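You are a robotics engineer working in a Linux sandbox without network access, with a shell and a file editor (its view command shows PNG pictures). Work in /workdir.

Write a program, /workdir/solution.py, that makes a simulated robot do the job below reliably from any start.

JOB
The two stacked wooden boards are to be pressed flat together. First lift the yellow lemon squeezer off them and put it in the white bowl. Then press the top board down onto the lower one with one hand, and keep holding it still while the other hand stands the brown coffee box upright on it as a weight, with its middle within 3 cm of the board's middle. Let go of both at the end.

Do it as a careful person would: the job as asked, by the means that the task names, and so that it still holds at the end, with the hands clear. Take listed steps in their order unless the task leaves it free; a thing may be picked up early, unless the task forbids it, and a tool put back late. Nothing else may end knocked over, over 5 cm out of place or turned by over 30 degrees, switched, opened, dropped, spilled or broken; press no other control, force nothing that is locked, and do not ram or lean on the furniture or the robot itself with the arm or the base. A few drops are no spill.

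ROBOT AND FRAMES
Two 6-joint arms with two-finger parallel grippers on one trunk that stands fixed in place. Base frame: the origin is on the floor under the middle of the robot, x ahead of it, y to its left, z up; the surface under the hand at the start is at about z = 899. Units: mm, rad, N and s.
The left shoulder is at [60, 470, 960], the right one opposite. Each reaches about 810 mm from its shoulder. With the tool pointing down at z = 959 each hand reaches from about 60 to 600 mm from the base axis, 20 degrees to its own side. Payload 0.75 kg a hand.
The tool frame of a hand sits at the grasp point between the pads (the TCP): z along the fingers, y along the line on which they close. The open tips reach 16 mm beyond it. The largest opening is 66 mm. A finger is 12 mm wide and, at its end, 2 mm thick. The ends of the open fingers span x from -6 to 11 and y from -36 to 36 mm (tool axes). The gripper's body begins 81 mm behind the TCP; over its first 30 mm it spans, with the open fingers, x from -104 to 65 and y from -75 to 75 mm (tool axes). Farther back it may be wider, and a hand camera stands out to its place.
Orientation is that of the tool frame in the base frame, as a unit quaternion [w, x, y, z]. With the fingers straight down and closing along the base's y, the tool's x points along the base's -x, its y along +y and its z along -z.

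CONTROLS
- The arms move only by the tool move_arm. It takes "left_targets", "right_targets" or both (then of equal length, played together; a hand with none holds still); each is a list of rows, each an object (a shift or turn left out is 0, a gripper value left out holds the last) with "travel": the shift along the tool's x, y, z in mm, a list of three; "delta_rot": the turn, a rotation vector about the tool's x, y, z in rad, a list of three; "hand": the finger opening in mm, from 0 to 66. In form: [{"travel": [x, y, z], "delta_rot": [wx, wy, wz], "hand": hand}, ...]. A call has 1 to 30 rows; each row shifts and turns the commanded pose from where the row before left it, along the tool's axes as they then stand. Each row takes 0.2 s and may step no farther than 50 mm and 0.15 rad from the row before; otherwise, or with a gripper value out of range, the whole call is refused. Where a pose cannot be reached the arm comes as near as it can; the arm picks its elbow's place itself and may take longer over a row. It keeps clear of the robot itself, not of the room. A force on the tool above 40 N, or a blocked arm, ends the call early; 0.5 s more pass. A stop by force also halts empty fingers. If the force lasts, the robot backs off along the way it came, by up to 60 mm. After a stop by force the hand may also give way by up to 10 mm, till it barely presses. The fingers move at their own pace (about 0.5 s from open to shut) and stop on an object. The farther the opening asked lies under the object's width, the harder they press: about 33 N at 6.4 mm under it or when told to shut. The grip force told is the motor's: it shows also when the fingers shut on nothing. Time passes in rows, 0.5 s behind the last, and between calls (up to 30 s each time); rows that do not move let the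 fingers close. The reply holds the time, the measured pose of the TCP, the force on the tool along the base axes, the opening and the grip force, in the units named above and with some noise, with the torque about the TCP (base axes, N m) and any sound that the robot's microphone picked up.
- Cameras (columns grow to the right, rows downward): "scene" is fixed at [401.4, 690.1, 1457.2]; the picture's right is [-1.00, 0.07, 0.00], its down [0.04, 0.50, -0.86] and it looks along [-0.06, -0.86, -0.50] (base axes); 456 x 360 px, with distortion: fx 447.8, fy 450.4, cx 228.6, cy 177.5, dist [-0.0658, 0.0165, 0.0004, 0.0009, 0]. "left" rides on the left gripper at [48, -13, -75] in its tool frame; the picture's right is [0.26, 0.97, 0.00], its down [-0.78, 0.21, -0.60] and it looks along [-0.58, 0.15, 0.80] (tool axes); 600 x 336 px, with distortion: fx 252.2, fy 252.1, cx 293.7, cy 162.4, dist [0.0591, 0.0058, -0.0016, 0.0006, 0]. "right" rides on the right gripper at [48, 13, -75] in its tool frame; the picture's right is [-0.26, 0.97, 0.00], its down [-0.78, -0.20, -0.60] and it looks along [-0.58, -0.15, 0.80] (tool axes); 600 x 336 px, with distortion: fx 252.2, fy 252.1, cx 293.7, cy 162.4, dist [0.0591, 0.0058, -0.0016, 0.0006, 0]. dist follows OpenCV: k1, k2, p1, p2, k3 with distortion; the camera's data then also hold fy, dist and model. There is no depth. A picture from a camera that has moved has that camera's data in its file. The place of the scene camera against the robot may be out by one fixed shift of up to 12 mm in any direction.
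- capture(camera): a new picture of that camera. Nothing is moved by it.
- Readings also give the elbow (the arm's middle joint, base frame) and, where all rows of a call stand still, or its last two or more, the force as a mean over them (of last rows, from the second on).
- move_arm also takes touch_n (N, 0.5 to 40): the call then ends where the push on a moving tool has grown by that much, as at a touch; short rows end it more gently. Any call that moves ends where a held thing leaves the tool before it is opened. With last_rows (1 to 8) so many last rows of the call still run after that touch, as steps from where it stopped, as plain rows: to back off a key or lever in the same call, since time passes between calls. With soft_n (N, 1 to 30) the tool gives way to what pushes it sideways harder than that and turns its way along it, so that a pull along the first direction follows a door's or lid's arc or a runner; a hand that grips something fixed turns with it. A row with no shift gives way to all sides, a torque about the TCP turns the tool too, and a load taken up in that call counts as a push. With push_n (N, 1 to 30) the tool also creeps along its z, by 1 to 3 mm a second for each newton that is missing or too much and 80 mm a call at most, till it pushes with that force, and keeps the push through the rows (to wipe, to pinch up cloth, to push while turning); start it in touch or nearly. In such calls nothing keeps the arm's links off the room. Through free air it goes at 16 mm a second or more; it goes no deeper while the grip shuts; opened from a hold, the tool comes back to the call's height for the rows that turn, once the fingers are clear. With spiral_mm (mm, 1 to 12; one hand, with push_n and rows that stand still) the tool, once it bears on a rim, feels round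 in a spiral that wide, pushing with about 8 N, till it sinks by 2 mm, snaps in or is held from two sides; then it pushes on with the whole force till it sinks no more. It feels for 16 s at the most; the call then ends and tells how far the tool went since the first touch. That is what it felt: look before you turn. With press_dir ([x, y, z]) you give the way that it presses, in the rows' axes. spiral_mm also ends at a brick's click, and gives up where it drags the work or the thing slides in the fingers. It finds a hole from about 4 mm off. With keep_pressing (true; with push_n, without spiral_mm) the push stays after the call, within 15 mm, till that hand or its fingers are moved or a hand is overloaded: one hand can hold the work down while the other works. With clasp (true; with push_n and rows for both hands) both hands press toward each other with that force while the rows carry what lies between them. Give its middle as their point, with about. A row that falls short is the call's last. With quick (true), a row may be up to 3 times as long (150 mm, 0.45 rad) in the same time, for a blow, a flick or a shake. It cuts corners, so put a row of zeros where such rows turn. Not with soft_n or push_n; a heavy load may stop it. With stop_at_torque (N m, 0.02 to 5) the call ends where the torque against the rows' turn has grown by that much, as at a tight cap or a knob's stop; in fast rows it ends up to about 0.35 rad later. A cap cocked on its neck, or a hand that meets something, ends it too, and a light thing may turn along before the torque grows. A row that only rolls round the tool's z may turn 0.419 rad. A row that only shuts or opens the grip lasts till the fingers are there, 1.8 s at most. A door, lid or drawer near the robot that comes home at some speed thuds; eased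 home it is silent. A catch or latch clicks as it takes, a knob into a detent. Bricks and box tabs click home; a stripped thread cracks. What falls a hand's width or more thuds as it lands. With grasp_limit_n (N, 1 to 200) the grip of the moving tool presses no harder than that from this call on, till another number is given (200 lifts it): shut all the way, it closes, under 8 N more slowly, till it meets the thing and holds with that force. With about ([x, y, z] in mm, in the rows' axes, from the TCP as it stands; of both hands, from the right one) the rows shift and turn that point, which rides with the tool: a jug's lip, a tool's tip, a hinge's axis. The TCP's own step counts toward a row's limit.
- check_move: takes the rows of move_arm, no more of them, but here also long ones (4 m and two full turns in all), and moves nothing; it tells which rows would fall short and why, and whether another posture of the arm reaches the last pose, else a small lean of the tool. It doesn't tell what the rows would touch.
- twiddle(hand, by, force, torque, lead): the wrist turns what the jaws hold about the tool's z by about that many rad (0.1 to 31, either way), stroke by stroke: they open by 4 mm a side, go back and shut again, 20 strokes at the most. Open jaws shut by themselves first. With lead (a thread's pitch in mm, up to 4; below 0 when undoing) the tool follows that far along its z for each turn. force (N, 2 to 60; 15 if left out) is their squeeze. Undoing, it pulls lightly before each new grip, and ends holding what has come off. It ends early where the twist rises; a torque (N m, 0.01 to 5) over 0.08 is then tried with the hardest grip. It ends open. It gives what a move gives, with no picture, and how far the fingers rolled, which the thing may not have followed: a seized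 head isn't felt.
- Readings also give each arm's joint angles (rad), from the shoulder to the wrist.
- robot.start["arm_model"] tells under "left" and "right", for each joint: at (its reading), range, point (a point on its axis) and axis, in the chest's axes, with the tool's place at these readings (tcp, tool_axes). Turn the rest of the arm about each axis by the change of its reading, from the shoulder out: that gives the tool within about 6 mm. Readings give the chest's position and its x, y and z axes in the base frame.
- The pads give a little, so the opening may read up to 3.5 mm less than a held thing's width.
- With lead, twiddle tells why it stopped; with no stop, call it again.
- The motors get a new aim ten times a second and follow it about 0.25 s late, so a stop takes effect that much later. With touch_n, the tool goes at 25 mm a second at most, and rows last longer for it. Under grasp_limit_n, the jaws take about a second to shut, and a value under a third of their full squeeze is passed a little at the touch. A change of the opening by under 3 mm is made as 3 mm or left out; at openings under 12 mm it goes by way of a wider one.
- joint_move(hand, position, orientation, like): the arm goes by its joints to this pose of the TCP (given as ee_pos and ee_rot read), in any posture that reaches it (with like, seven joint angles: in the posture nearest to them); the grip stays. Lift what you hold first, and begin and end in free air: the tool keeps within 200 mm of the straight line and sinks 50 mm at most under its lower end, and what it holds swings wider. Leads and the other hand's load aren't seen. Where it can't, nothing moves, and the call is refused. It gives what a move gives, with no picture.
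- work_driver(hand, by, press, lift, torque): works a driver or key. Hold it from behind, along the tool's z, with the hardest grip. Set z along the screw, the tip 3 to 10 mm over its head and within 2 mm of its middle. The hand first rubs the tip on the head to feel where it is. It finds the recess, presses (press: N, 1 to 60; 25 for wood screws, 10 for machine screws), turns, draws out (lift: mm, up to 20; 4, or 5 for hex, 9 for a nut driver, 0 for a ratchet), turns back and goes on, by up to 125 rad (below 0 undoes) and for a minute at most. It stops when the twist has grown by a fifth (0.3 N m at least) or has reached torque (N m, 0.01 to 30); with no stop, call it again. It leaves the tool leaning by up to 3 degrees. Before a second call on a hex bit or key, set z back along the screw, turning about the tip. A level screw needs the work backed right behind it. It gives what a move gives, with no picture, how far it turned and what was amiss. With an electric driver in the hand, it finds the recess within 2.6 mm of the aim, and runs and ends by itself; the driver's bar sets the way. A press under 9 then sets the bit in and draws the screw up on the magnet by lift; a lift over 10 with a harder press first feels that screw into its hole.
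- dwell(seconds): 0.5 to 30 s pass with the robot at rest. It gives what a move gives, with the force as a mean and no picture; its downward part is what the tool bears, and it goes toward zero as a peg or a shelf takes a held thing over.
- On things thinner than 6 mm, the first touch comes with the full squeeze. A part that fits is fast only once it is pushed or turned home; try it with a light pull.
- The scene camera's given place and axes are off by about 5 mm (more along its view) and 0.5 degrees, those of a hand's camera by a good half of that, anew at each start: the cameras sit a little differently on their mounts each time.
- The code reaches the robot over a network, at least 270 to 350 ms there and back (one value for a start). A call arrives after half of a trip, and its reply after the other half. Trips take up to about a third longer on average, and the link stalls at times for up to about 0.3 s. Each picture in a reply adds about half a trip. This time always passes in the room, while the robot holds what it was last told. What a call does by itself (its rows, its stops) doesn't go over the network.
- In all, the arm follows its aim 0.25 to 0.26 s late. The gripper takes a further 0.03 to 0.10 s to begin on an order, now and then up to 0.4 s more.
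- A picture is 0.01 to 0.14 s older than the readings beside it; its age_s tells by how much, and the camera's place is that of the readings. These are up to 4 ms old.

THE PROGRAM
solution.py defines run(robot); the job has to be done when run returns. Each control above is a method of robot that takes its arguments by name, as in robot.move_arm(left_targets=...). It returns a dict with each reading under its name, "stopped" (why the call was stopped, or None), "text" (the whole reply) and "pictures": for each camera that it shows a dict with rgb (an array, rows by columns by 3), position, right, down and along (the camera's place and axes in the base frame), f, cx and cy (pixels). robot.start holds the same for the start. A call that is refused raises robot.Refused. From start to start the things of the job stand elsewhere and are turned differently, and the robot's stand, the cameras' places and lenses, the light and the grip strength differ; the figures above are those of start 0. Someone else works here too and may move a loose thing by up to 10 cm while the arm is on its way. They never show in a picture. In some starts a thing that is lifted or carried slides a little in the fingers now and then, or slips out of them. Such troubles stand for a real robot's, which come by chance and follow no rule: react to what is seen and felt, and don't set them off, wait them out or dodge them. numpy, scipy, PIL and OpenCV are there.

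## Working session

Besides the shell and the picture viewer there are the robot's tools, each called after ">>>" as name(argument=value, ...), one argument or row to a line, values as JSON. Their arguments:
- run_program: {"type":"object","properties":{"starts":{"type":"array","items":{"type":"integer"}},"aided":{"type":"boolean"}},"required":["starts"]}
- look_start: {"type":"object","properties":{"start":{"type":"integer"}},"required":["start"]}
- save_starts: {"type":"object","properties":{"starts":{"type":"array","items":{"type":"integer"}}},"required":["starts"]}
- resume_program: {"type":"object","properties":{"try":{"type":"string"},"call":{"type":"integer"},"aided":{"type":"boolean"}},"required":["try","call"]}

Start 0 reads:
t: 0.0
left_ee_pos: [313.8, 165.7, 1121.5]
left_ee_rot: [-0.003, 0.0, 1.0, 0.005]
left_wrist_force: [-0.1, 0.1, 0.3]
left_ft_torque: [-0.02, 0.01, 0.01]
left_gripper_width: 66.0
left_grip_force: 0.0
left_joint angles: [0.876, 0.164, 0.0, 1.154, 0.0, 1.836, 0.874]
left_elbow: [128.9, 386.9, 1245.9]
right_ee_pos: [270.3, -105.8, 1121.5]
right_ee_rot: [-0.003, 0.0, 1.0, -0.005]
right_wrist_force: [-0.2, -0.7, 0.9]
right_ft_torque: [-0.07, 0.06, 0.0]
right_gripper_width: 66.0
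right_grip_force: 0.0
right_joint angles: [1.047, 0.264, 0.0, 1.012, 0.0, 1.876, 1.045]
right_elbow: [127.9, -352.0, 1234.1]
chest position: [-0.0, -0.1, 960.0]
chest axes: [[1.0, 0.0, 0.0], [0.0, 1.0, 0.0], [0.0, 0.0, 1.0]]
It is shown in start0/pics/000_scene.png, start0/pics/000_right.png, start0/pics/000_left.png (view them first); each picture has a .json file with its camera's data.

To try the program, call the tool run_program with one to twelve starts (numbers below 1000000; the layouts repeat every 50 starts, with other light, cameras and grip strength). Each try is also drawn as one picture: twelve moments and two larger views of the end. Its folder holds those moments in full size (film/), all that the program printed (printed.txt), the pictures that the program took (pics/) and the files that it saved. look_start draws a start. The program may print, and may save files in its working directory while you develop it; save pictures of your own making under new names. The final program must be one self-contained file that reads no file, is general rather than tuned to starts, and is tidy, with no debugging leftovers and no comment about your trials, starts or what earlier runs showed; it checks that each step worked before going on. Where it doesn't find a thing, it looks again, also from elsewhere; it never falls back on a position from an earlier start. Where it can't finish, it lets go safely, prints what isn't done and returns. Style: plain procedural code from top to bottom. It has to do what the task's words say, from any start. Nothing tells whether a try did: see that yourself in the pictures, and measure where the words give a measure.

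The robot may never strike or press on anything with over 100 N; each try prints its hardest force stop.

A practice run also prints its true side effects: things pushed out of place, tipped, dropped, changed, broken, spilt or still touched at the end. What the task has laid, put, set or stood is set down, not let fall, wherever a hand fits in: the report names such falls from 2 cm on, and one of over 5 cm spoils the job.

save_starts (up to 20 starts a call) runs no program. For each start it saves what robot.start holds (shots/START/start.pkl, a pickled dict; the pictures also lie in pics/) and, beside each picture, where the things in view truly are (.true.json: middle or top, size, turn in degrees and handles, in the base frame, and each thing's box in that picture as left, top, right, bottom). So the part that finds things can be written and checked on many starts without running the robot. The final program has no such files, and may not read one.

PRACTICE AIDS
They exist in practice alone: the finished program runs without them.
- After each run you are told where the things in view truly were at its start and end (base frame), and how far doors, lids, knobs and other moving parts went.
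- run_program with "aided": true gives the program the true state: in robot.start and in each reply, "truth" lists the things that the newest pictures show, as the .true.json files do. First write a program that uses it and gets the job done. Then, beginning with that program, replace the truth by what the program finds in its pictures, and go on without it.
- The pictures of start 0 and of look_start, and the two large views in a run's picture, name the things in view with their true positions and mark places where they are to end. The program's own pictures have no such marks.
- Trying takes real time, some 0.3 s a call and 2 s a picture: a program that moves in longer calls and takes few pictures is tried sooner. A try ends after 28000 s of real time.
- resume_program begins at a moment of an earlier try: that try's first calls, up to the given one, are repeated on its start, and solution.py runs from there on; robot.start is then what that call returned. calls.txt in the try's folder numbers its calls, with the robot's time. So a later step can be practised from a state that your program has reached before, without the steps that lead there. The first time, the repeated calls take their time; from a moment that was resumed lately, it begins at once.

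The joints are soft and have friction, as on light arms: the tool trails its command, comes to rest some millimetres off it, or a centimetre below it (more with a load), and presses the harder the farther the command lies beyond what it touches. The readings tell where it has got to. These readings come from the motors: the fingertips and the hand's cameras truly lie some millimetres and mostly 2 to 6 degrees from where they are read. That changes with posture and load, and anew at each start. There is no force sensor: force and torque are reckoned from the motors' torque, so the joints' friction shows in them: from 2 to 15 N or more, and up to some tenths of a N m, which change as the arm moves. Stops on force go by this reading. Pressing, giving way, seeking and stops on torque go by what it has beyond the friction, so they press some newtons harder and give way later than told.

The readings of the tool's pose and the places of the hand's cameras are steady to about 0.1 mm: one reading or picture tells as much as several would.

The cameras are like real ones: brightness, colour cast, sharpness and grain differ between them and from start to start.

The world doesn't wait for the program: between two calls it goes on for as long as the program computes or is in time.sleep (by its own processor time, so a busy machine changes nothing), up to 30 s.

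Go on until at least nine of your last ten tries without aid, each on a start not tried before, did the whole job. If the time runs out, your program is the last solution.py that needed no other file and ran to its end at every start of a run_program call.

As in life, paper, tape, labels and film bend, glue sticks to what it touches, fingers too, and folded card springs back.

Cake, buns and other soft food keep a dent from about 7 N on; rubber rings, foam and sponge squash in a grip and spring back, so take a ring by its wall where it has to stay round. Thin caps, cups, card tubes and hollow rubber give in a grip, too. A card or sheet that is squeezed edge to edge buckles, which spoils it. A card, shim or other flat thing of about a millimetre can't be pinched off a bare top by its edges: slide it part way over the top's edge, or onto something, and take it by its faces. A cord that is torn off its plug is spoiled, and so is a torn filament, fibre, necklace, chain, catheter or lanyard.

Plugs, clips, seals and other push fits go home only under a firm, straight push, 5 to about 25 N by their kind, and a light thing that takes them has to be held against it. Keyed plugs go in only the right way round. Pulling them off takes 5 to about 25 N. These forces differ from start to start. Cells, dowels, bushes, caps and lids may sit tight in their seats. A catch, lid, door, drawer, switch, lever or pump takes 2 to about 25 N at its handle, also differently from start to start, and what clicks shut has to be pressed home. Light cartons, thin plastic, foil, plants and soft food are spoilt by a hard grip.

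```bash
cd /workdir; ls -laR . | head -50; cat start0/pics/*.json; nproc; free -g; python3 -c "import sys,cv2,scipy,numpy;print(sys.version,cv2.__version__,scipy.__version__,numpy.__version__)"; pip list 2>/dev/null
```

```text
.:
total 16
drwxr-xr-x  4 agent agent 4096 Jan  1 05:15 .
drwxr-xr-x 22 root  root  4096 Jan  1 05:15 ..
drwxr-xr-x  2 agent agent 4096 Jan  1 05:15 pics
drwxr-xr-x  3 agent agent 4096 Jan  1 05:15 start0

./pics:
total 8
drwxr-xr-x 2 agent agent 4096 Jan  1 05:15 .
drwxr-xr-x 4 agent agent 4096 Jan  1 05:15 ..

./start0:
total 12
drwxr-xr-x 3 agent agent 4096 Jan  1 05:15 .
drwxr-xr-x 4 agent agent 4096 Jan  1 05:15 ..
drwxr-xr-x 2 agent agent 4096 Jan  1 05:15 pics

./start0/pics:
total 860
drwxr-xr-x 2 agent agent   4096 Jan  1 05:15 .
drwxr-xr-x 3 agent agent   4096 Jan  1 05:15 ..
-rw-r--r-- 1 agent agent    274 Jan  1  1970 000_left.json
-rw-r--r-- 1 agent agent 302283 Jan  1  1970 000_left.png
-rw-r--r-- 1 agent agent    276 Jan  1  1970 000_right.json
-rw-r--r-- 1 agent agent 276455 Jan  1  1970 000_right.png
-rw-r--r-- 1 agent agent    274 Jan  1  1970 000_scene.json
-rw-r--r-- 1 agent agent 277588 Jan  1  1970 000_scene.png
{"position": [265.7, 151.9, 1195.4], "right": [-0.2553, 0.9669, 0.0093], "down": [0.7797, 0.2002, 0.5933], "along": [0.5717, 0.1587, -0.8049], "f": 252.2, "cx": 293.7, "cy": 162.4, "fy": 252.1, "dist": [0.0591, 0.0058, -0.0016, 0.0006, 0], "model": "radial", "age_s": 0.021}{"position": [223.1, -92.4, 1196.5], "right": [0.2556, 0.9667, -0.0123], "down": [0.7785, -0.1982, 0.5956], "along": [0.5733, -0.1618, -0.8032], "f": 252.2, "cx": 293.7, "cy": 162.4, "fy": 252.1, "dist": [0.0591, 0.0058, -0.0016, 0.0006, 0], "model": "radial", "age_s": 0.047}{"position": [401.4, 690.1, 1457.2], "right": [-0.9975, 0.0712, 0.0], "down":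 [0.0357, 0.5009, -0.8648], "along": [-0.0616, -0.8626, -0.5022], "f": 447.8, "cx": 228.6, "cy": 177.5, "fy": 450.4, "dist": [-0.0658, 0.0165, 0.0004, 0.0009, 0], "model": "radial", "age_s": 0.044}2
               total        used        free      shared  buff/cache   available
Mem:               3           0           3           0           0           3
Swap:              0           0           0
3.13.15 (main, Aug  5 2026, 12:25:43) [GCC 15.3.0] 4.12.0 1.16.1 2.3.5
```

View /workdir/start0/pics/000_scene.png

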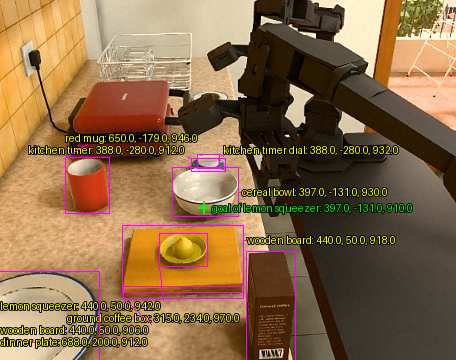

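View /workdir/start0/pics/000_right.png

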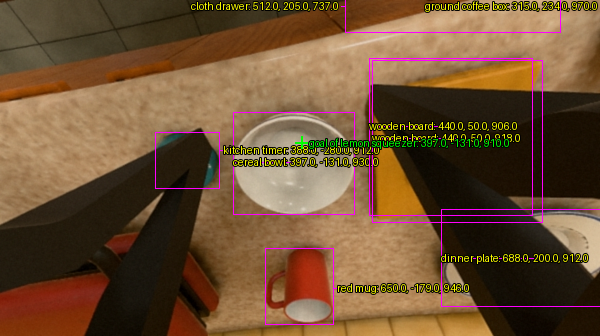

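View /workdir/start0/pics/000_left.png

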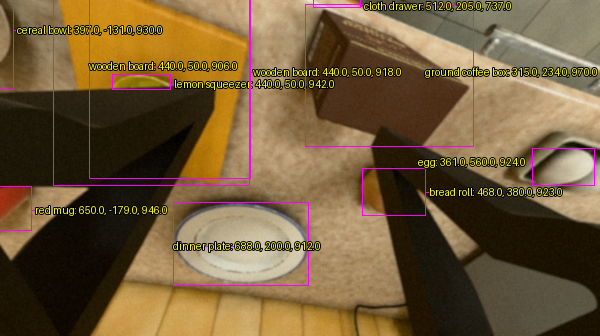

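>>> save_starts(
  starts=[0,1,2,3,4,5,6,7,8,9,10,11,12,13,14,15,16,17,18,19],
)

```text
shots/0: start.pkl, pics/000_scene.true.json, pics/000_right.true.json, pics/000_left.true.json
shots/1: start.pkl, pics/000_scene.true.json, pics/000_right.true.json, pics/000_left.true.json
shots/2: start.pkl, pics/000_scene.true.json, pics/000_right.true.json, pics/000_left.true.json
shots/3: start.pkl, pics/000_scene.true.json, pics/000_right.true.json, pics/000_left.true.json
shots/4: start.pkl, pics/000_scene.true.json, pics/000_right.true.json, pics/000_left.true.json
shots/5: start.pkl, pics/000_scene.true.json, pics/000_right.true.json, pics/000_left.true.json
shots/6: start.pkl, pics/000_scene.true.json, pics/000_right.true.json, pics/000_left.true.json
shots/7: start.pkl, pics/000_scene.true.json, pics/000_right.true.json, pics/000_left.true.json
shots/8: start.pkl, pics/000_scene.true.json, pics/000_right.true.json, pics/000_left.true.json
shots/9: start.pkl, pics/000_scene.true.json, pics/000_right.true.json, pics/000_left.true.json
shots/10: start.pkl, pics/000_scene.true.json, pics/000_right.true.json, pics/000_left.true.json
shots/11: start.pkl, pics/000_scene.true.json, pics/000_right.true.json, pics/000_left.true.json
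shots/12: start.pkl, pics/000_scene.true.json, pics/000_right.true.json, pics/000_left.true.json
shots/13: start.pkl, pics/000_scene.true.json, pics/000_right.true.json, pics/000_left.true.json
shots/14: start.pkl, pics/000_scene.true.json, pics/000_right.true.json, pics/000_left.true.json
shots/15: start.pkl, pics/000_scene.true.json, pics/000_right.true.json, pics/000_left.true.json
shots/16: start.pkl, pics/000_scene.true.json, pics/000_right.true.json, pics/000_left.true.json
shots/17: start.pkl, pics/000_scene.true.json, pics/000_right.true.json, pics/000_left.true.json
shots/18: start.pkl, pics/000_scene.true.json, pics/000_right.true.json, pics/000_left.true.json
shots/19: start.pkl, pics/000_scene.true.json, pics/000_right.true.json, pics/000_left.true.json
```

```bash
cd /workdir; ls -R shots/0; cat shots/0/pics/000_scene.true.json; echo; python3 -c "
import pickle
s=pickle.load(open('shots/0/start.pkl','rb'))
for k,v in s.items():
    if k=='pictures':
        for c,p in v.items():
            print(c,{a:(b.shape if a=='rgb' else b) for a,b in p.items()})
    else: print(k,repr(v))
"
```

```text
shots/0:
pics
start.pkl

shots/0/pics:
000_left.json
000_left.png
000_left.true.json
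000_right.json
000_right.png
000_right.true.json
000_scene.json
000_scene.png
000_scene.true.json
{"time_s": 0.0, "things": [{"name": "lemon squeezer", "centre": [440.0, 50.0, 942.0], "size": [84.0, 84.0, 36.0], "yaw": 90.0, "tilt": 0, "foot_top_z": [924.0, 960.0], "box": [159, 233, 207, 266]}, {"name": "cereal bowl", "centre": [397.0, -131.0, 930.0], "size": [140.0, 136.0, 59.0], "yaw": 2.0, "tilt": 0, "foot_top_z": [900.0, 959.0], "box": [172, 167, 238, 216]}, {"name": "wooden board", "centre": [440.0, 50.0, 918.0], "size": [200.0, 160.0, 12.0], "yaw": 180.0, "tilt": 0, "foot_top_z": [912.0, 924.0], "box": [122, 225, 243, 292]}, {"name": "ground coffee box", "centre": [315.0, 234.0, 970.0], "size": [85.0, 50.0, 140.0], "yaw": 90.0, "tilt": 0, "foot_top_z": [900.0, 1040.0], "box": [246, 251, 295, 364]}, {"name": "wooden board", "centre": [440.0, 50.0, 906.0], "size": [200.0, 160.0, 12.0], "yaw": 180.0, "tilt": 0, "foot_top_z": [900.0, 912.0], "box": [123, 286, 243, 298]}, {"name": "kitchen timer dial", "centre": [388.0, -280.0, 932.0], "handles": [[388.0, -280.0, 940.0]], "moves": "turns", "axis": [0.0, 0.0, -1.0], "pivot": [388.0, -280.0, 925.0], "now": 0.0, "shut_open": [0.0, 327.0], "box": [197, 154, 219, 168]}, {"name": "kitchen timer", "centre": [388.0, -280.0, 912.0], "size": [83.0, 83.0, 24.0], "yaw": -90.0, "tilt": 0, "foot_top_z": [900.0, 924.0], "box": [191, 158, 225, 171]}, {"name": "bread roll", "centre": [468.0, 380.0, 923.0], "corners": [[424.0, 367.0, 916.0], [479.0, 337.0, 918.0], [512.0, 392.0, 917.0], [460.0, 423.0, 915.0]], "top_z": 954.0}, {"name": "red mug", "centre": [650.0, -179.0, 946.0], "size": [117.0, 78.0, 92.0], "yaw": -85.0, "tilt": 0, "foot_top_z": [900.0, 992.0], "handles": [[654.0, -230.0, 952.0]], "box": [65, 157, 109, 213]}, {"name": "dinner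 plate", "centre": [688.0, 200.0, 912.0], "size": [240.0, 240.0, 24.0], "yaw": -93.0, "tilt": 0, "foot_top_z": [900.0, 924.0], "box": [-4, 271, 99, 363]}, {"name": "cloth drawer", "centre": [512.0, 205.0, 737.0], "handles": [[284.0, 205.0, 787.0]], "moves": "slides", "axis": [-1.0, 0.0, 0.0], "now": -0.0, "shut_open": [0.0, 408.0]}, {"name": "egg", "centre": [361.0, 560.0, 924.0], "size": [43.0, 43.0, 57.0], "yaw": -121.0, "tilt": 98, "foot_top_z": [894.0, 954.0]}]}
stopped None
text 't: 0.0\nleft_ee_pos: [313.8, 165.7, 1121.5]\nleft_ee_rot: [-0.003, 0.0, 1.0, 0.005]\nleft_wrist_force: [-0.1, 0.1, 0.3]\nleft_ft_torque: [-0.02, 0.01, 0.01]\nleft_gripper_width: 66.0\nleft_grip_force: 0.0\nleft_joint angles: [0.876, 0.164, 0.0, 1.154, 0.0, 1.836, 0.874]\nleft_elbow: [128.9, 386.9, 1245.9]\nright_ee_pos: [270.3, -105.8, 1121.5]\nright_ee_rot: [-0.003, 0.0, 1.0, -0.005]\nright_wrist_force: [-0.2, -0.7, 0.9]\nright_ft_torque: [-0.07, 0.06, 0.0]\nright_gripper_width: 66.0\nright_grip_force: 0.0\nright_joint angles: [1.047, 0.264, 0.0, 1.012, 0.0, 1.876, 1.045]\nright_elbow: [127.9, -352.0, 1234.1]\nchest position: [-0.0, -0.1, 960.0]\nchest axes: [[1.0, 0.0, 0.0], [0.0, 1.0, 0.0], [0.0, 0.0, 1.0]]'
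t 0.0
left_ee_pos [313.8, 165.7, 1121.5]
left_ee_rot [-0.003, 0.0, 1.0, 0.005]
left_wrist_force [-0.1, 0.1, 0.3]
left_ft_torque [-0.02, 0.01, 0.01]
left_gripper_width 66.0
left_grip_force 0.0
left_joint angles [0.876, 0.164, 0.0, 1.154, 0.0, 1.836, 0.874]
left_elbow [128.9, 386.9, 1245.9]
right_ee_pos [270.3, -105.8, 1121.5]
right_ee_rot [-0.003, 0.0, 1.0, -0.005]
right_wrist_force [-0.2, -0.7, 0.9]
right_ft_torque [-0.07, 0.06, 0.0]
right_gripper_width 66.0
right_grip_force 0.0
right_joint angles [1.047, 0.264, 0.0, 1.012, 0.0, 1.876, 1.045]
right_elbow [127.9, -352.0, 1234.1]
chest position [-0.0, -0.1, 960.0]
chest axes [[1.0, 0.0, 0.0], [0.0, 1.0, 0.0], [0.0, 0.0, 1.0]]
scene {'position': array([ 401.4,  690.1, 1457.2]), 'right': array([-0.9975,  0.0712,  0.    ]), 'down': array([ 0.0357,  0.5009, -0.8648]), 'along': array([-0.0616, -0.8626, -0.5022]), 'f': 447.8, 'cx': 228.6, 'cy': 177.5, 'fy': 450.4, 'dist': array([-0.0658,  0.0165,  0.0004,  0.0009,  0.    ]), 'model': 'radial', 'age_s': 0.044, 'rgb': (360, 456, 3)}
right {'position': array([ 223.1,  -92.4, 1196.5]), 'right': array([ 0.2556,  0.9667, -0.0123]), 'down': array([ 0.7785, -0.1982,  0.5956]), 'along': array([ 0.5733, -0.1618, -0.8032]), 'f': 252.2, 'cx': 293.7, 'cy': 162.4, 'fy': 252.1, 'dist': array([ 0.0591,  0.0058, -0.0016,  0.0006,  0.    ]), 'model': 'radial', 'age_s': 0.047, 'rgb': (336, 600, 3)}
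left {'position': array([ 265.7,  151.9, 1195.4]), 'right': array([-0.2553,  0.9669,  0.0093]), 'down': array([0.7797, 0.2002, 0.5933]), 'along': array([ 0.5717,  0.1587, -0.8049]), 'f': 252.2, 'cx': 293.7, 'cy': 162.4, 'fy': 252.1, 'dist': array([ 0.0591,  0.0058, -0.0016,  0.0006,  0.    ]), 'model': 'radial', 'age_s': 0.021, 'rgb': (336, 600, 3)}
arm_model {'left': {'at': [0.87598, 0.16441, 0.0, 1.15349, -0.00052, 1.83574, 0.87441], 'range': [[-3.05433, 3.05433], [-1.81514, 1.22173], [0.0, 0.0], [0.03491, 3.10669], [-3.05433, 3.05433], [-1.8326, 2.19911], [-3.05433, 3.05433]], 'point': [[60.0, 470.0, -48.0], [60.0, 470.0, 0.0], [60.0, 470.0, 0.0], [129.1, 387.1, 286.2], [253.0, 238.4, 336.2], [315.0, 164.0, 361.2], [314.3, 165.0, 256.5]], 'axis': [[0.0, 0.0, -1.0], [0.7681, 0.6403, 0.0], [0.0, 0.0, 0.0], [0.7681, 0.6403, 0.0], [-0.6199, 0.7437, -0.2501], [0.7681, 0.6404, 0.0005], [0.0074, -0.0096, 0.9999]], 'slides': [False, False, False, False, False, False, False], 'tcp': [313.6, 166.0, 161.5], 'tool_axes': [[-1.0, 0.0005, 0.0066], [0.0005, 1.0, 0.0096], [-0.0066, 0.0096, -0.9999]]}, 'right': {'at': [1.0472, 0.26407, 0.0, 1.01212, -0.00035, 1.87693, 1.04563], 'range': [[-3.05433, 3.05433], [-1.81514, 1.22173], [0.0, 0.0], [0.03491, 3.10669], [-3.05433, 3.05433], [-1.8326, 2.19911], [-3.05433, 3.05433]], 'point': [[60.0, -470.0, -48.1], [60.0, -470.0, 0.0], [60.0, -470.0, 0.0], [127.9, -352.4, 274.0], [223.6, -186.6, 332.1], [271.4, -103.8, 361.2], [270.9, -104.8, 256.4]], 'axis': [[0.0, 0.0, 1.0], [-0.866, 0.5, 0.0], [0.0, 0.0, 0.0], [-0.866, 0.5, 0.0], [0.4784, 0.8287, 0.2904], [-0.866, 0.5001, -0.0004], [-0.0055, -0.0103, -0.9999]], 'slides': [False, False, False, False, False, False, False], 'tcp': [270.4, -105.8, 161.4], 'tool_axes': [[-1.0, -0.0007, 0.0047], [-0.0008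, 0.9999, -0.0103], [-0.0047, -0.0103, -0.9999]]}}
```

```bash
cd /workdir; mkdir -p dev; cat > dev/sheet.py <<'EOF'
import sys,pickle,json,numpy as np,cv2
def sheet(starts,out):
    rows=[]
    for s in starts:
        st=pickle.load(open(f'shots/{s}/start.pkl','rb'))['pictures']
        ims=[]
        for c in ['scene','left','right']:
            im=st[c]['rgb']; 
            im=cv2.resize(im,(int(im.shape[1]*336/im.shape[0]),336))
            ims.append(im)
        r=np.hstack(ims).copy()
        r=cv2.resize(r,(1626,336))
        cv2.putText(r,str(s),(5,25),0,1,(0,255,0),2)
        rows.append(r)
    cv2.imwrite(out,np.vstack(rows)[:,:,::-1])
if __name__=='__main__':
    sheet([int(a) for a in sys.argv[2:]],sys.argv[1])
EOF
python3 dev/sheet.py dev/s1.png 0 1 2 3; python3 dev/sheet.py dev/s2.png 4 5 6 7;python3 dev/sheet.py dev/s3.png 8 9 10 11;python3 dev/sheet.py dev/s4.png 12 13 14 15; python3 dev/sheet.py dev/s5.png 16 17 18 19
python3 - <<'EOF'
import json,pickle
for s in range(20):
    th={}
    for c in ['scene','left','right']:
        for t in json.load(open(f'shots/{s}/pics/000_{c}.true.json'))['things']:
            th[(t['name'],tuple(t.get('centre',[])))]=t
    st=pickle.load(open(f'shots/{s}/start.pkl','rb'))
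    print(s,st['left_ee_pos'],st['right_ee_pos'],st['chest position'],st['pictures']['scene']['position'],st['pictures']['scene']['along'],st['pictures']['scene']['f'])
    for k,t in th.items():
        print('    ',t['name'],t.get('centre'),t.get('size'),t.get('yaw'))
EOF
```

```text
0 [313.8, 165.7, 1121.5] [270.3, -105.8, 1121.5] [-0.0, -0.1, 960.0] [ 401.4  690.1 1457.2] [-0.0616 -0.8626 -0.5022] 447.8
     lemon squeezer [440.0, 50.0, 942.0] [84.0, 84.0, 36.0] 90.0
     cereal bowl [397.0, -131.0, 930.0] [140.0, 136.0, 59.0] 2.0
     wooden board [440.0, 50.0, 918.0] [200.0, 160.0, 12.0] 180.0
     ground coffee box [315.0, 234.0, 970.0] [85.0, 50.0, 140.0] 90.0
     wooden board [440.0, 50.0, 906.0] [200.0, 160.0, 12.0] 180.0
     kitchen timer dial [388.0, -280.0, 932.0] None None
     kitchen timer [388.0, -280.0, 912.0] [83.0, 83.0, 24.0] -90.0
     bread roll [468.0, 380.0, 923.0] None None
     red mug [650.0, -179.0, 946.0] [117.0, 78.0, 92.0] -85.0
     dinner plate [688.0, 200.0, 912.0] [240.0, 240.0, 24.0] -93.0
     cloth drawer [512.0, 205.0, 737.0] None None
     egg [361.0, 560.0, 924.0] [43.0, 43.0, 57.0] -121.0
1 [272.9, 98.5, 1121.1] [264.0, -119.2, 1121.7] [0.0, -0.0, 960.0] [ 241.1  465.7 1715.2] [ 0.1203 -0.5857 -0.8016] 417.7
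     lemon squeezer [440.0, 0.0, 942.0] [84.0, 84.0, 36.0] 90.0
     cereal bowl [476.0, -184.0, 930.0] [140.0, 136.0, 59.0] 9.0
     wooden board [440.0, 0.0, 918.0] [200.0, 160.0, 12.0] 180.0
     ground coffee box [413.0, 218.0, 970.0] [85.0, 50.0, 140.0] 90.0
     wooden board [440.0, 0.0, 906.0] [200.0, 160.0, 12.0] 180.0
     kitchen timer dial [388.0, -330.0, 932.0] None None
     kitchen timer [388.0, -330.0, 912.0] [83.0, 83.0, 24.0] -90.0
     bread roll [468.0, 330.0, 923.0] None None
     red mug [650.0, -229.0, 946.0] [117.0, 78.0, 92.0] -85.0
2 [281.4, 216.1, 1121.8] [278.1, -83.1, 1120.3] [0.0, 0.0, 960.0] [ 107.8 -685.7 1926.3] [ 0.1564  0.6326 -0.7585] 447.8
     lemon squeezer [440.0, 50.0, 942.0] [84.0, 84.0, 36.0] 90.0
     cereal bowl [408.0, -145.0, 930.0] [140.0, 136.0, 59.0] 1.0
     wooden board [440.0, 50.0, 918.0] [200.0, 160.0, 12.0] 180.0
     ground coffee box [322.0, 330.0, 970.0] [85.0, 50.0, 140.0] 90.0
     kitchen timer dial [388.0, -280.0, 932.0] None None
     wooden board [440.0, 50.0, 906.0] [200.0, 160.0, 12.0] 180.0
     kitchen timer [388.0, -280.0, 912.0] [83.0, 83.0, 24.0] -90.0
     bread roll [468.0, 380.0, 923.0] None None
     egg [361.0, 560.0, 924.0] [43.0, 43.0, 57.0] -121.0
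     red mug [650.0, -179.0, 946.0] [117.0, 78.0, 92.0] -85.0
     small egg tray [358.0, 580.0, 911.0] [104.0, 72.0, 22.0] -90.0
     egg [362.0, 607.0, 924.0] [43.0, 43.0, 57.0] -154.0
     cloth drawer [512.0, 205.0, 737.0] None None
3 [290.9, 202.3, 1122.1] [275.4, -89.9, 1120.6] [-0.1, -0.1, 959.9] [ 450.8  833.7 1883.8] [-0.0426 -0.6886 -0.7239] 447.8
     lemon squeezer [490.0, 50.0, 942.0] [84.0, 84.0, 36.0] 90.0
     cereal bowl [476.0, -122.0, 930.0] [140.0, 136.0, 59.0] -91.0
     wooden board [490.0, 50.0, 918.0] [200.0, 160.0, 12.0] 180.0
     ground coffee box [440.0, 270.0, 970.0] [85.0, 50.0, 140.0] 90.0
     kitchen timer dial [438.0, -280.0, 932.0] None None
     kitchen timer [438.0, -280.0, 912.0] [83.0, 83.0, 24.0] -90.0
     wooden board [490.0, 50.0, 906.0] [200.0, 160.0, 12.0] 180.0
     bread roll [518.0, 380.0, 923.0] None None
4 [304.9, 180.7, 1121.3] [282.8, -65.4, 1120.0] [-0.1, -0.1, 960.0] [ 225.5  615.  1480.6] [ 0.2055 -0.8144 -0.5427] 447.8
     lemon squeezer [440.0, 50.0, 942.0] [84.0, 84.0, 36.0] 90.0
     cereal bowl [442.0, -150.0, 930.0] [140.0, 136.0, 59.0] 87.0
     wooden board [440.0, 50.0, 918.0] [200.0, 160.0, 12.0] 180.0
     ground coffee box [491.0, 190.0, 970.0] [85.0, 50.0, 140.0] 90.0
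     wooden board [440.0, 50.0, 906.0] [200.0, 160.0, 12.0] 180.0
     kitchen timer dial [388.0, -280.0, 932.0] None None
     kitchen timer [388.0, -280.0, 912.0] [83.0, 83.0, 24.0] -90.0
     bread roll [468.0, 380.0, 923.0] None None
     red mug [650.0, -179.0, 946.0] [117.0, 78.0, 92.0] -85.0
     egg [361.0, 560.0, 924.0] [43.0, 43.0, 57.0] -121.0
     cloth drawer [512.0, 205.0, 737.0] None None
     dinner plate [688.0, 200.0, 912.0] [240.0, 240.0, 24.0] -93.0
5 [291.9, 202.0, 1122.0] [276.6, -87.8, 1121.4] [-0.0, -0.0, 960.1] [ 203.2 -454.1 1624.1] [ 0.2639  0.6552 -0.7078] 389.2
     lemon squeezer [490.0, 50.0, 942.0] [84.0, 84.0, 36.0] 90.0
     cereal bowl [432.0, -133.0, 930.0] [140.0, 136.0, 59.0] -11.0
     wooden board [490.0, 50.0, 918.0] [200.0, 160.0, 12.0] -180.0
     ground coffee box [499.0, 272.0, 970.0] [85.0, 50.0, 140.0] 90.0
     kitchen timer dial [438.0, -280.0, 932.0] None None
     kitchen timer [438.0, -280.0, 912.0] [83.0, 83.0, 24.0] -90.0
     wooden board [490.0, 50.0, 906.0] [200.0, 160.0, 12.0] -180.0
     bread roll [518.0, 380.0, 923.0] None None
     egg [411.0, 560.0, 924.0] [43.0, 43.0, 57.0] -121.0
6 [271.1, 102.9, 1120.8] [258.5, -131.8, 1121.4] [-0.2, 0.1, 960.1] [ 122.5  633.1 1548.3] [ 0.2587 -0.7651 -0.5897] 447.8
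     lemon squeezer [440.0, 0.0, 942.0] [84.0, 84.0, 36.0] 90.0
     cereal bowl [457.0, -186.0, 930.0] [140.0, 136.0, 59.0] 166.0
     wooden board [440.0, 0.0, 918.0] [200.0, 160.0, 12.0] -180.0
     ground coffee box [379.0, 240.0, 970.0] [85.0, 50.0, 140.0] 90.0
     wooden board [440.0, 0.0, 906.0] [200.0, 160.0, 12.0] -180.0
     kitchen timer [388.0, -330.0, 912.0] [83.0, 83.0, 24.0] -90.0
     bread roll [468.0, 330.0, 923.0] None None
     red mug [650.0, -228.0, 946.0] [117.0, 78.0, 92.0] -85.0
     egg [361.0, 510.0, 924.0] [43.0, 43.0, 57.0] -121.0
7 [277.8, 83.8, 1120.7] [309.2, -174.2, 1148.8] [0.1, -0.2, 960.0] [ 447.7  564.9 1468.8] [-0.0465 -0.852  -0.5215] 447.8
     lemon squeezer [440.0, -50.0, 942.0] [84.0, 84.0, 36.0] 90.0
     cereal bowl [451.0, -242.0, 930.0] [140.0, 136.0, 59.0] 167.0
     wooden board [440.0, -50.0, 918.0] [200.0, 160.0, 12.0] 180.0
     ground coffee box [359.0, 89.0, 970.0] [85.0, 50.0, 140.0] 90.0
     wooden board [440.0, -50.0, 906.0] [200.0, 160.0, 12.0] 180.0
     kitchen timer dial [388.0, -380.0, 932.0] None None
     kitchen timer [388.0, -380.0, 912.0] [83.0, 83.0, 24.0] -90.0
     bread roll [468.0, 280.0, 923.0] None None
     red mug [650.0, -279.0, 946.0] [117.0, 78.0, 92.0] -85.0
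     egg [361.0, 460.0, 924.0] [43.0, 43.0, 57.0] -121.0
     cloth drawer [512.0, 105.0, 737.0] None None
8 [267.2, 113.5, 1121.5] [276.1, -89.1, 1120.9] [-0.1, 0.0, 960.0] [ 113.2  392.4 1668.9] [ 0.4315 -0.5033 -0.7486] 447.8
     lemon squeezer [490.0, 50.0, 942.0] [84.0, 84.0, 36.0] 90.0
     cereal bowl [504.0, -136.0, 930.0] [140.0, 136.0, 59.0] -111.0
     wooden board [490.0, 50.0, 918.0] [200.0, 160.0, 12.0] 180.0
     ground coffee box [563.0, 201.0, 970.0] [85.0, 50.0, 140.0] 90.0
     wooden board [490.0, 50.0, 906.0] [200.0, 160.0, 12.0] 180.0
     kitchen timer dial [438.0, -280.0, 932.0] None None
     kitchen timer [438.0, -280.0, 912.0] [83.0, 83.0, 24.0] -90.0
     bread roll [518.0, 380.0, 923.0] None None
9 [265.9, 114.8, 1121.1] [311.6, -169.3, 1121.5] [0.1, -0.0, 960.0] [ 429.  -589.1 1597.6] [-0.0423  0.7152 -0.6977] 372.7
     lemon squeezer [490.0, 0.0, 942.0] [84.0, 84.0, 36.0] 90.0
     cereal bowl [510.0, -200.0, 930.0] [140.0, 136.0, 59.0] 90.0
     wooden board [490.0, 0.0, 918.0] [200.0, 160.0, 12.0] 180.0
     ground coffee box [564.0, 205.0, 970.0] [85.0, 50.0, 140.0] 90.0
     kitchen timer dial [438.0, -330.0, 932.0] None None
     kitchen timer [438.0, -330.0, 912.0] [83.0, 83.0, 24.0] -90.0
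     wooden board [490.0, 0.0, 906.0] [200.0, 160.0, 12.0] 180.0
     bread roll [518.0, 330.0, 923.0] None None
     red mug [700.0, -229.0, 946.0] [117.0, 78.0, 92.0] -85.0
10 [264.3, 120.9, 1121.5] [283.6, -62.9, 1119.4] [0.1, -0.2, 960.0] [ 134.2  606.1 1596.7] [ 0.1971 -0.7307 -0.6537] 447.8
     lemon squeezer [440.0, 50.0, 942.0] [84.0, 84.0, 36.0] 90.0
     cereal bowl [463.0, -132.0, 930.0] [140.0, 136.0, 59.0] 4.0
     wooden board [440.0, 50.0, 918.0] [200.0, 160.0, 12.0] 180.0
     ground coffee box [357.0, 238.0, 970.0] [85.0, 50.0, 140.0] 90.0
     wooden board [440.0, 50.0, 906.0] [200.0, 160.0, 12.0] 180.0
     kitchen timer dial [388.0, -280.0, 932.0] None None
     kitchen timer [388.0, -280.0, 912.0] [83.0, 83.0, 24.0] -90.0
     bread roll [468.0, 380.0, 923.0] None None
     red mug [650.0, -179.0, 946.0] [117.0, 78.0, 92.0] -85.0
11 [273.7, 96.4, 1121.5] [257.7, -133.8, 1121.7] [-0.0, -0.0, 960.1] [ 388.2  593.4 1557.7] [-0.0169 -0.7641 -0.6448] 435.4
     lemon squeezer [440.0, 0.0, 942.0] [84.0, 84.0, 36.0] 90.0
     cereal bowl [419.0, -177.0, 930.0] [140.0, 136.0, 59.0] -97.0
     wooden board [440.0, 0.0, 918.0] [200.0, 160.0, 12.0] 180.0
     ground coffee box [500.0, 213.0, 970.0] [85.0, 50.0, 140.0] 90.0
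     wooden board [440.0, 0.0, 906.0] [200.0, 160.0, 12.0] 180.0
     kitchen timer dial [388.0, -330.0, 932.0] None None
     kitchen timer [388.0, -330.0, 912.0] [83.0, 83.0, 24.0] -90.0
     bread roll [468.0, 330.0, 923.0] None None
     red mug [650.0, -229.0, 946.0] [117.0, 78.0, 92.0] -85.0
12 [308.2, 174.7, 1121.8] [276.8, -87.7, 1120.7] [-0.0, -0.1, 960.0] [ 296.5  829.  1844.5] [ 0.1073 -0.7215 -0.684 ] 447.8
     lemon squeezer [490.0, 50.0, 942.0] [84.0, 84.0, 36.0] 90.0
     cereal bowl [493.0, -133.0, 930.0] [140.0, 136.0, 59.0] -21.0
     wooden board [490.0, 50.0, 918.0] [200.0, 160.0, 12.0] 180.0
     ground coffee box [539.0, 225.0, 970.0] [85.0, 50.0, 140.0] 90.0
     wooden board [490.0, 50.0, 906.0] [200.0, 160.0, 12.0] 180.0
     kitchen timer dial [438.0, -280.0, 932.0] None None
     kitchen timer [438.0, -280.0, 912.0] [83.0, 83.0, 24.0] -90.0
     bread roll [518.0, 380.0, 923.0] None None
     egg [411.0, 560.0, 924.0] [43.0, 43.0, 57.0] -121.0
13 [281.4, 72.6, 1119.7] [294.1, -198.0, 1122.2] [-0.1, 0.1, 959.9] [ 407.4 -813.9 1934.9] [-0.0319  0.6374 -0.7698] 447.8
     lemon squeezer [440.0, -50.0, 942.0] [84.0, 84.0, 36.0] 90.0
     cereal bowl [479.0, -245.0, 930.0] [140.0, 136.0, 59.0] 99.0
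     wooden board [440.0, -50.0, 918.0] [200.0, 160.0, 12.0] 180.0
     ground coffee box [434.0, 111.0, 970.0] [85.0, 50.0, 140.0] 90.0
     kitchen timer dial [388.0, -380.0, 932.0] None None
     kitchen timer [388.0, -380.0, 912.0] [83.0, 83.0, 24.0] -90.0
     wooden board [440.0, -50.0, 906.0] [200.0, 160.0, 12.0] 180.0
     bread roll [468.0, 280.0, 923.0] None None
     red mug [650.0, -279.0, 946.0] [117.0, 78.0, 92.0] -85.0
     egg [361.0, 460.0, 924.0] [43.0, 43.0, 57.0] -121.0
     cloth drawer [512.0, 105.0, 737.0] None None
14 [301.7, 186.5, 1146.8] [278.3, -81.2, 1120.1] [-0.1, 0.1, 960.1] [ 300.1  837.4 1882.5] [ 0.0496 -0.7007 -0.7117] 447.8
     lemon squeezer [440.0, 50.0, 942.0] [84.0, 84.0, 36.0] 90.0
     cereal bowl [472.0, -127.0, 930.0] [140.0, 136.0, 59.0] 100.0
     wooden board [440.0, 50.0, 918.0] [200.0, 160.0, 12.0] 180.0
     ground coffee box [481.0, 255.0, 970.0] [85.0, 50.0, 140.0] 90.0
     kitchen timer dial [388.0, -280.0, 932.0] None None
     wooden board [440.0, 50.0, 906.0] [200.0, 160.0, 12.0] 180.0
     kitchen timer [388.0, -280.0, 912.0] [83.0, 83.0, 24.0] -90.0
     bread roll [468.0, 380.0, 923.0] None None
     red mug [650.0, -179.0, 946.0] [117.0, 78.0, 92.0] -85.0
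     egg [361.0, 560.0, 924.0] [43.0, 43.0, 57.0] -121.0
15 [263.8, 121.1, 1121.6] [308.4, -174.3, 1121.9] [-0.0, 0.1, 959.9] [ 429.5  765.7 1845.9] [-0.0659 -0.7146 -0.6964] 447.8
     lemon squeezer [440.0, 0.0, 942.0] [84.0, 84.0, 36.0] 90.0
     cereal bowl [459.0, -184.0, 930.0] [140.0, 136.0, 59.0] 108.0
     wooden board [440.0, 0.0, 918.0] [200.0, 160.0, 12.0] 180.0
     ground coffee box [480.0, 149.0, 970.0] [85.0, 50.0, 140.0] 90.0
     kitchen timer dial [388.0, -330.0, 932.0] None None
     kitchen timer [388.0, -330.0, 912.0] [83.0, 83.0, 24.0] -90.0
     wooden board [440.0, 0.0, 906.0] [200.0, 160.0, 12.0] 180.0
     bread roll [468.0, 330.0, 923.0] None None
     red mug [650.0, -229.0, 946.0] [117.0, 78.0, 92.0] -85.0
     egg [361.0, 510.0, 924.0] [43.0, 43.0, 57.0] -121.0
16 [268.4, 110.9, 1121.3] [264.7, -119.6, 1121.6] [-0.0, 0.1, 960.0] [ -27.1  874.  1692.7] [ 0.3794 -0.7625 -0.5241] 447.8
     lemon squeezer [440.0, 0.0, 942.0] [84.0, 84.0, 36.0] 90.0
     cereal bowl [502.0, -183.0, 930.0] [140.0, 136.0, 59.0] 168.0
     wooden board [440.0, 0.0, 918.0] [200.0, 160.0, 12.0] 180.0
     ground coffee box [504.0, 220.0, 970.0] [85.0, 50.0, 140.0] 90.0
     wooden board [440.0, 0.0, 906.0] [200.0, 160.0, 12.0] 180.0
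     kitchen timer [388.0, -330.0, 912.0] [83.0, 83.0, 24.0] -90.0
     bread roll [468.0, 330.0, 923.0] None None
     red mug [650.0, -229.0, 946.0] [117.0, 78.0, 92.0] -85.0
17 [311.2, 170.1, 1121.5] [274.3, -95.5, 1121.1] [-0.1, -0.1, 960.0] [ 175.8  639.8 1491.9] [ 0.1552 -0.8333 -0.5305] 447.8
     lemon squeezer [440.0, 0.0, 942.0] [84.0, 84.0, 36.0] 90.0
     cereal bowl [493.0, -185.0, 930.0] [140.0, 136.0, 59.0] -155.0
     wooden board [440.0, 0.0, 918.0] [200.0, 160.0, 12.0] 180.0
     ground coffee box [381.0, 182.0, 970.0] [85.0, 50.0, 140.0] 90.0
     wooden board [440.0, 0.0, 906.0] [200.0, 160.0, 12.0] 180.0
     bread roll [468.0, 330.0, 923.0] None None
     kitchen timer dial [388.0, -330.0, 932.0] None None
     kitchen timer [388.0, -330.0, 912.0] [83.0, 83.0, 24.0] -90.0
     egg [361.0, 510.0, 924.0] [43.0, 43.0, 57.0] -121.0
     small egg tray [358.0, 530.0, 911.0] [104.0, 72.0, 22.0] -90.0
     dinner plate [688.0, 150.0, 912.0] [240.0, 240.0, 24.0] -93.0
     cloth drawer [512.0, 155.0, 737.0] None None
     egg [362.0, 557.0, 924.0] [43.0, 43.0, 57.0] -154.0
     red mug [650.0, -229.0, 946.0] [117.0, 78.0, 92.0] -85.0
18 [283.7, 64.4, 1120.8] [310.2, -170.6, 1121.1] [0.1, -0.1, 960.0] [ 388.2 -888.  1779.9] [-0.0285  0.755  -0.6551] 447.8
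     lemon squeezer [440.0, -50.0, 942.0] [84.0, 84.0, 36.0] 90.0
     cereal bowl [372.0, -222.0, 930.0] [140.0, 136.0, 59.0] 88.0
     wooden board [440.0, -50.0, 918.0] [200.0, 160.0, 12.0] 180.0
     ground coffee box [497.0, 147.0, 970.0] [85.0, 50.0, 140.0] 90.0
     wooden board [440.0, -50.0, 906.0] [200.0, 160.0, 12.0] 180.0
     kitchen timer dial [388.0, -380.0, 932.0] None None
     kitchen timer [388.0, -380.0, 912.0] [83.0, 83.0, 24.0] -90.0
     bread roll [468.0, 280.0, 923.0] None None
     red mug [650.0, -279.0, 946.0] [117.0, 78.0, 92.0] -85.0
19 [274.3, 95.0, 1120.5] [295.0, -196.6, 1160.6] [-0.1, 0.0, 960.1] [ 453.   561.9 1549.2] [-0.2546 -0.7622 -0.5951] 447.8
     lemon squeezer [440.0, -50.0, 942.0] [84.0, 84.0, 36.0] 90.0
     cereal bowl [470.0, -238.0, 930.0] [140.0, 136.0, 59.0] -7.0
     wooden board [440.0, -50.0, 918.0] [200.0, 160.0, 12.0] 180.0
     ground coffee box [321.0, 122.0, 970.0] [85.0, 50.0, 140.0] 90.0
     kitchen timer dial [388.0, -380.0, 932.0] None None
     wooden board [440.0, -50.0, 906.0] [200.0, 160.0, 12.0] 180.0
     kitchen timer [388.0, -380.0, 912.0] [83.0, 83.0, 24.0] -90.0
     bread roll [468.0, 280.0, 923.0] None None
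     red mug [650.0, -279.0, 946.0] [117.0, 78.0, 92.0] -85.0
     egg [361.0, 460.0, 924.0] [43.0, 43.0, 57.0] -121.0
     small egg tray [358.0, 480.0, 911.0] [104.0, 72.0, 22.0] -90.0
```

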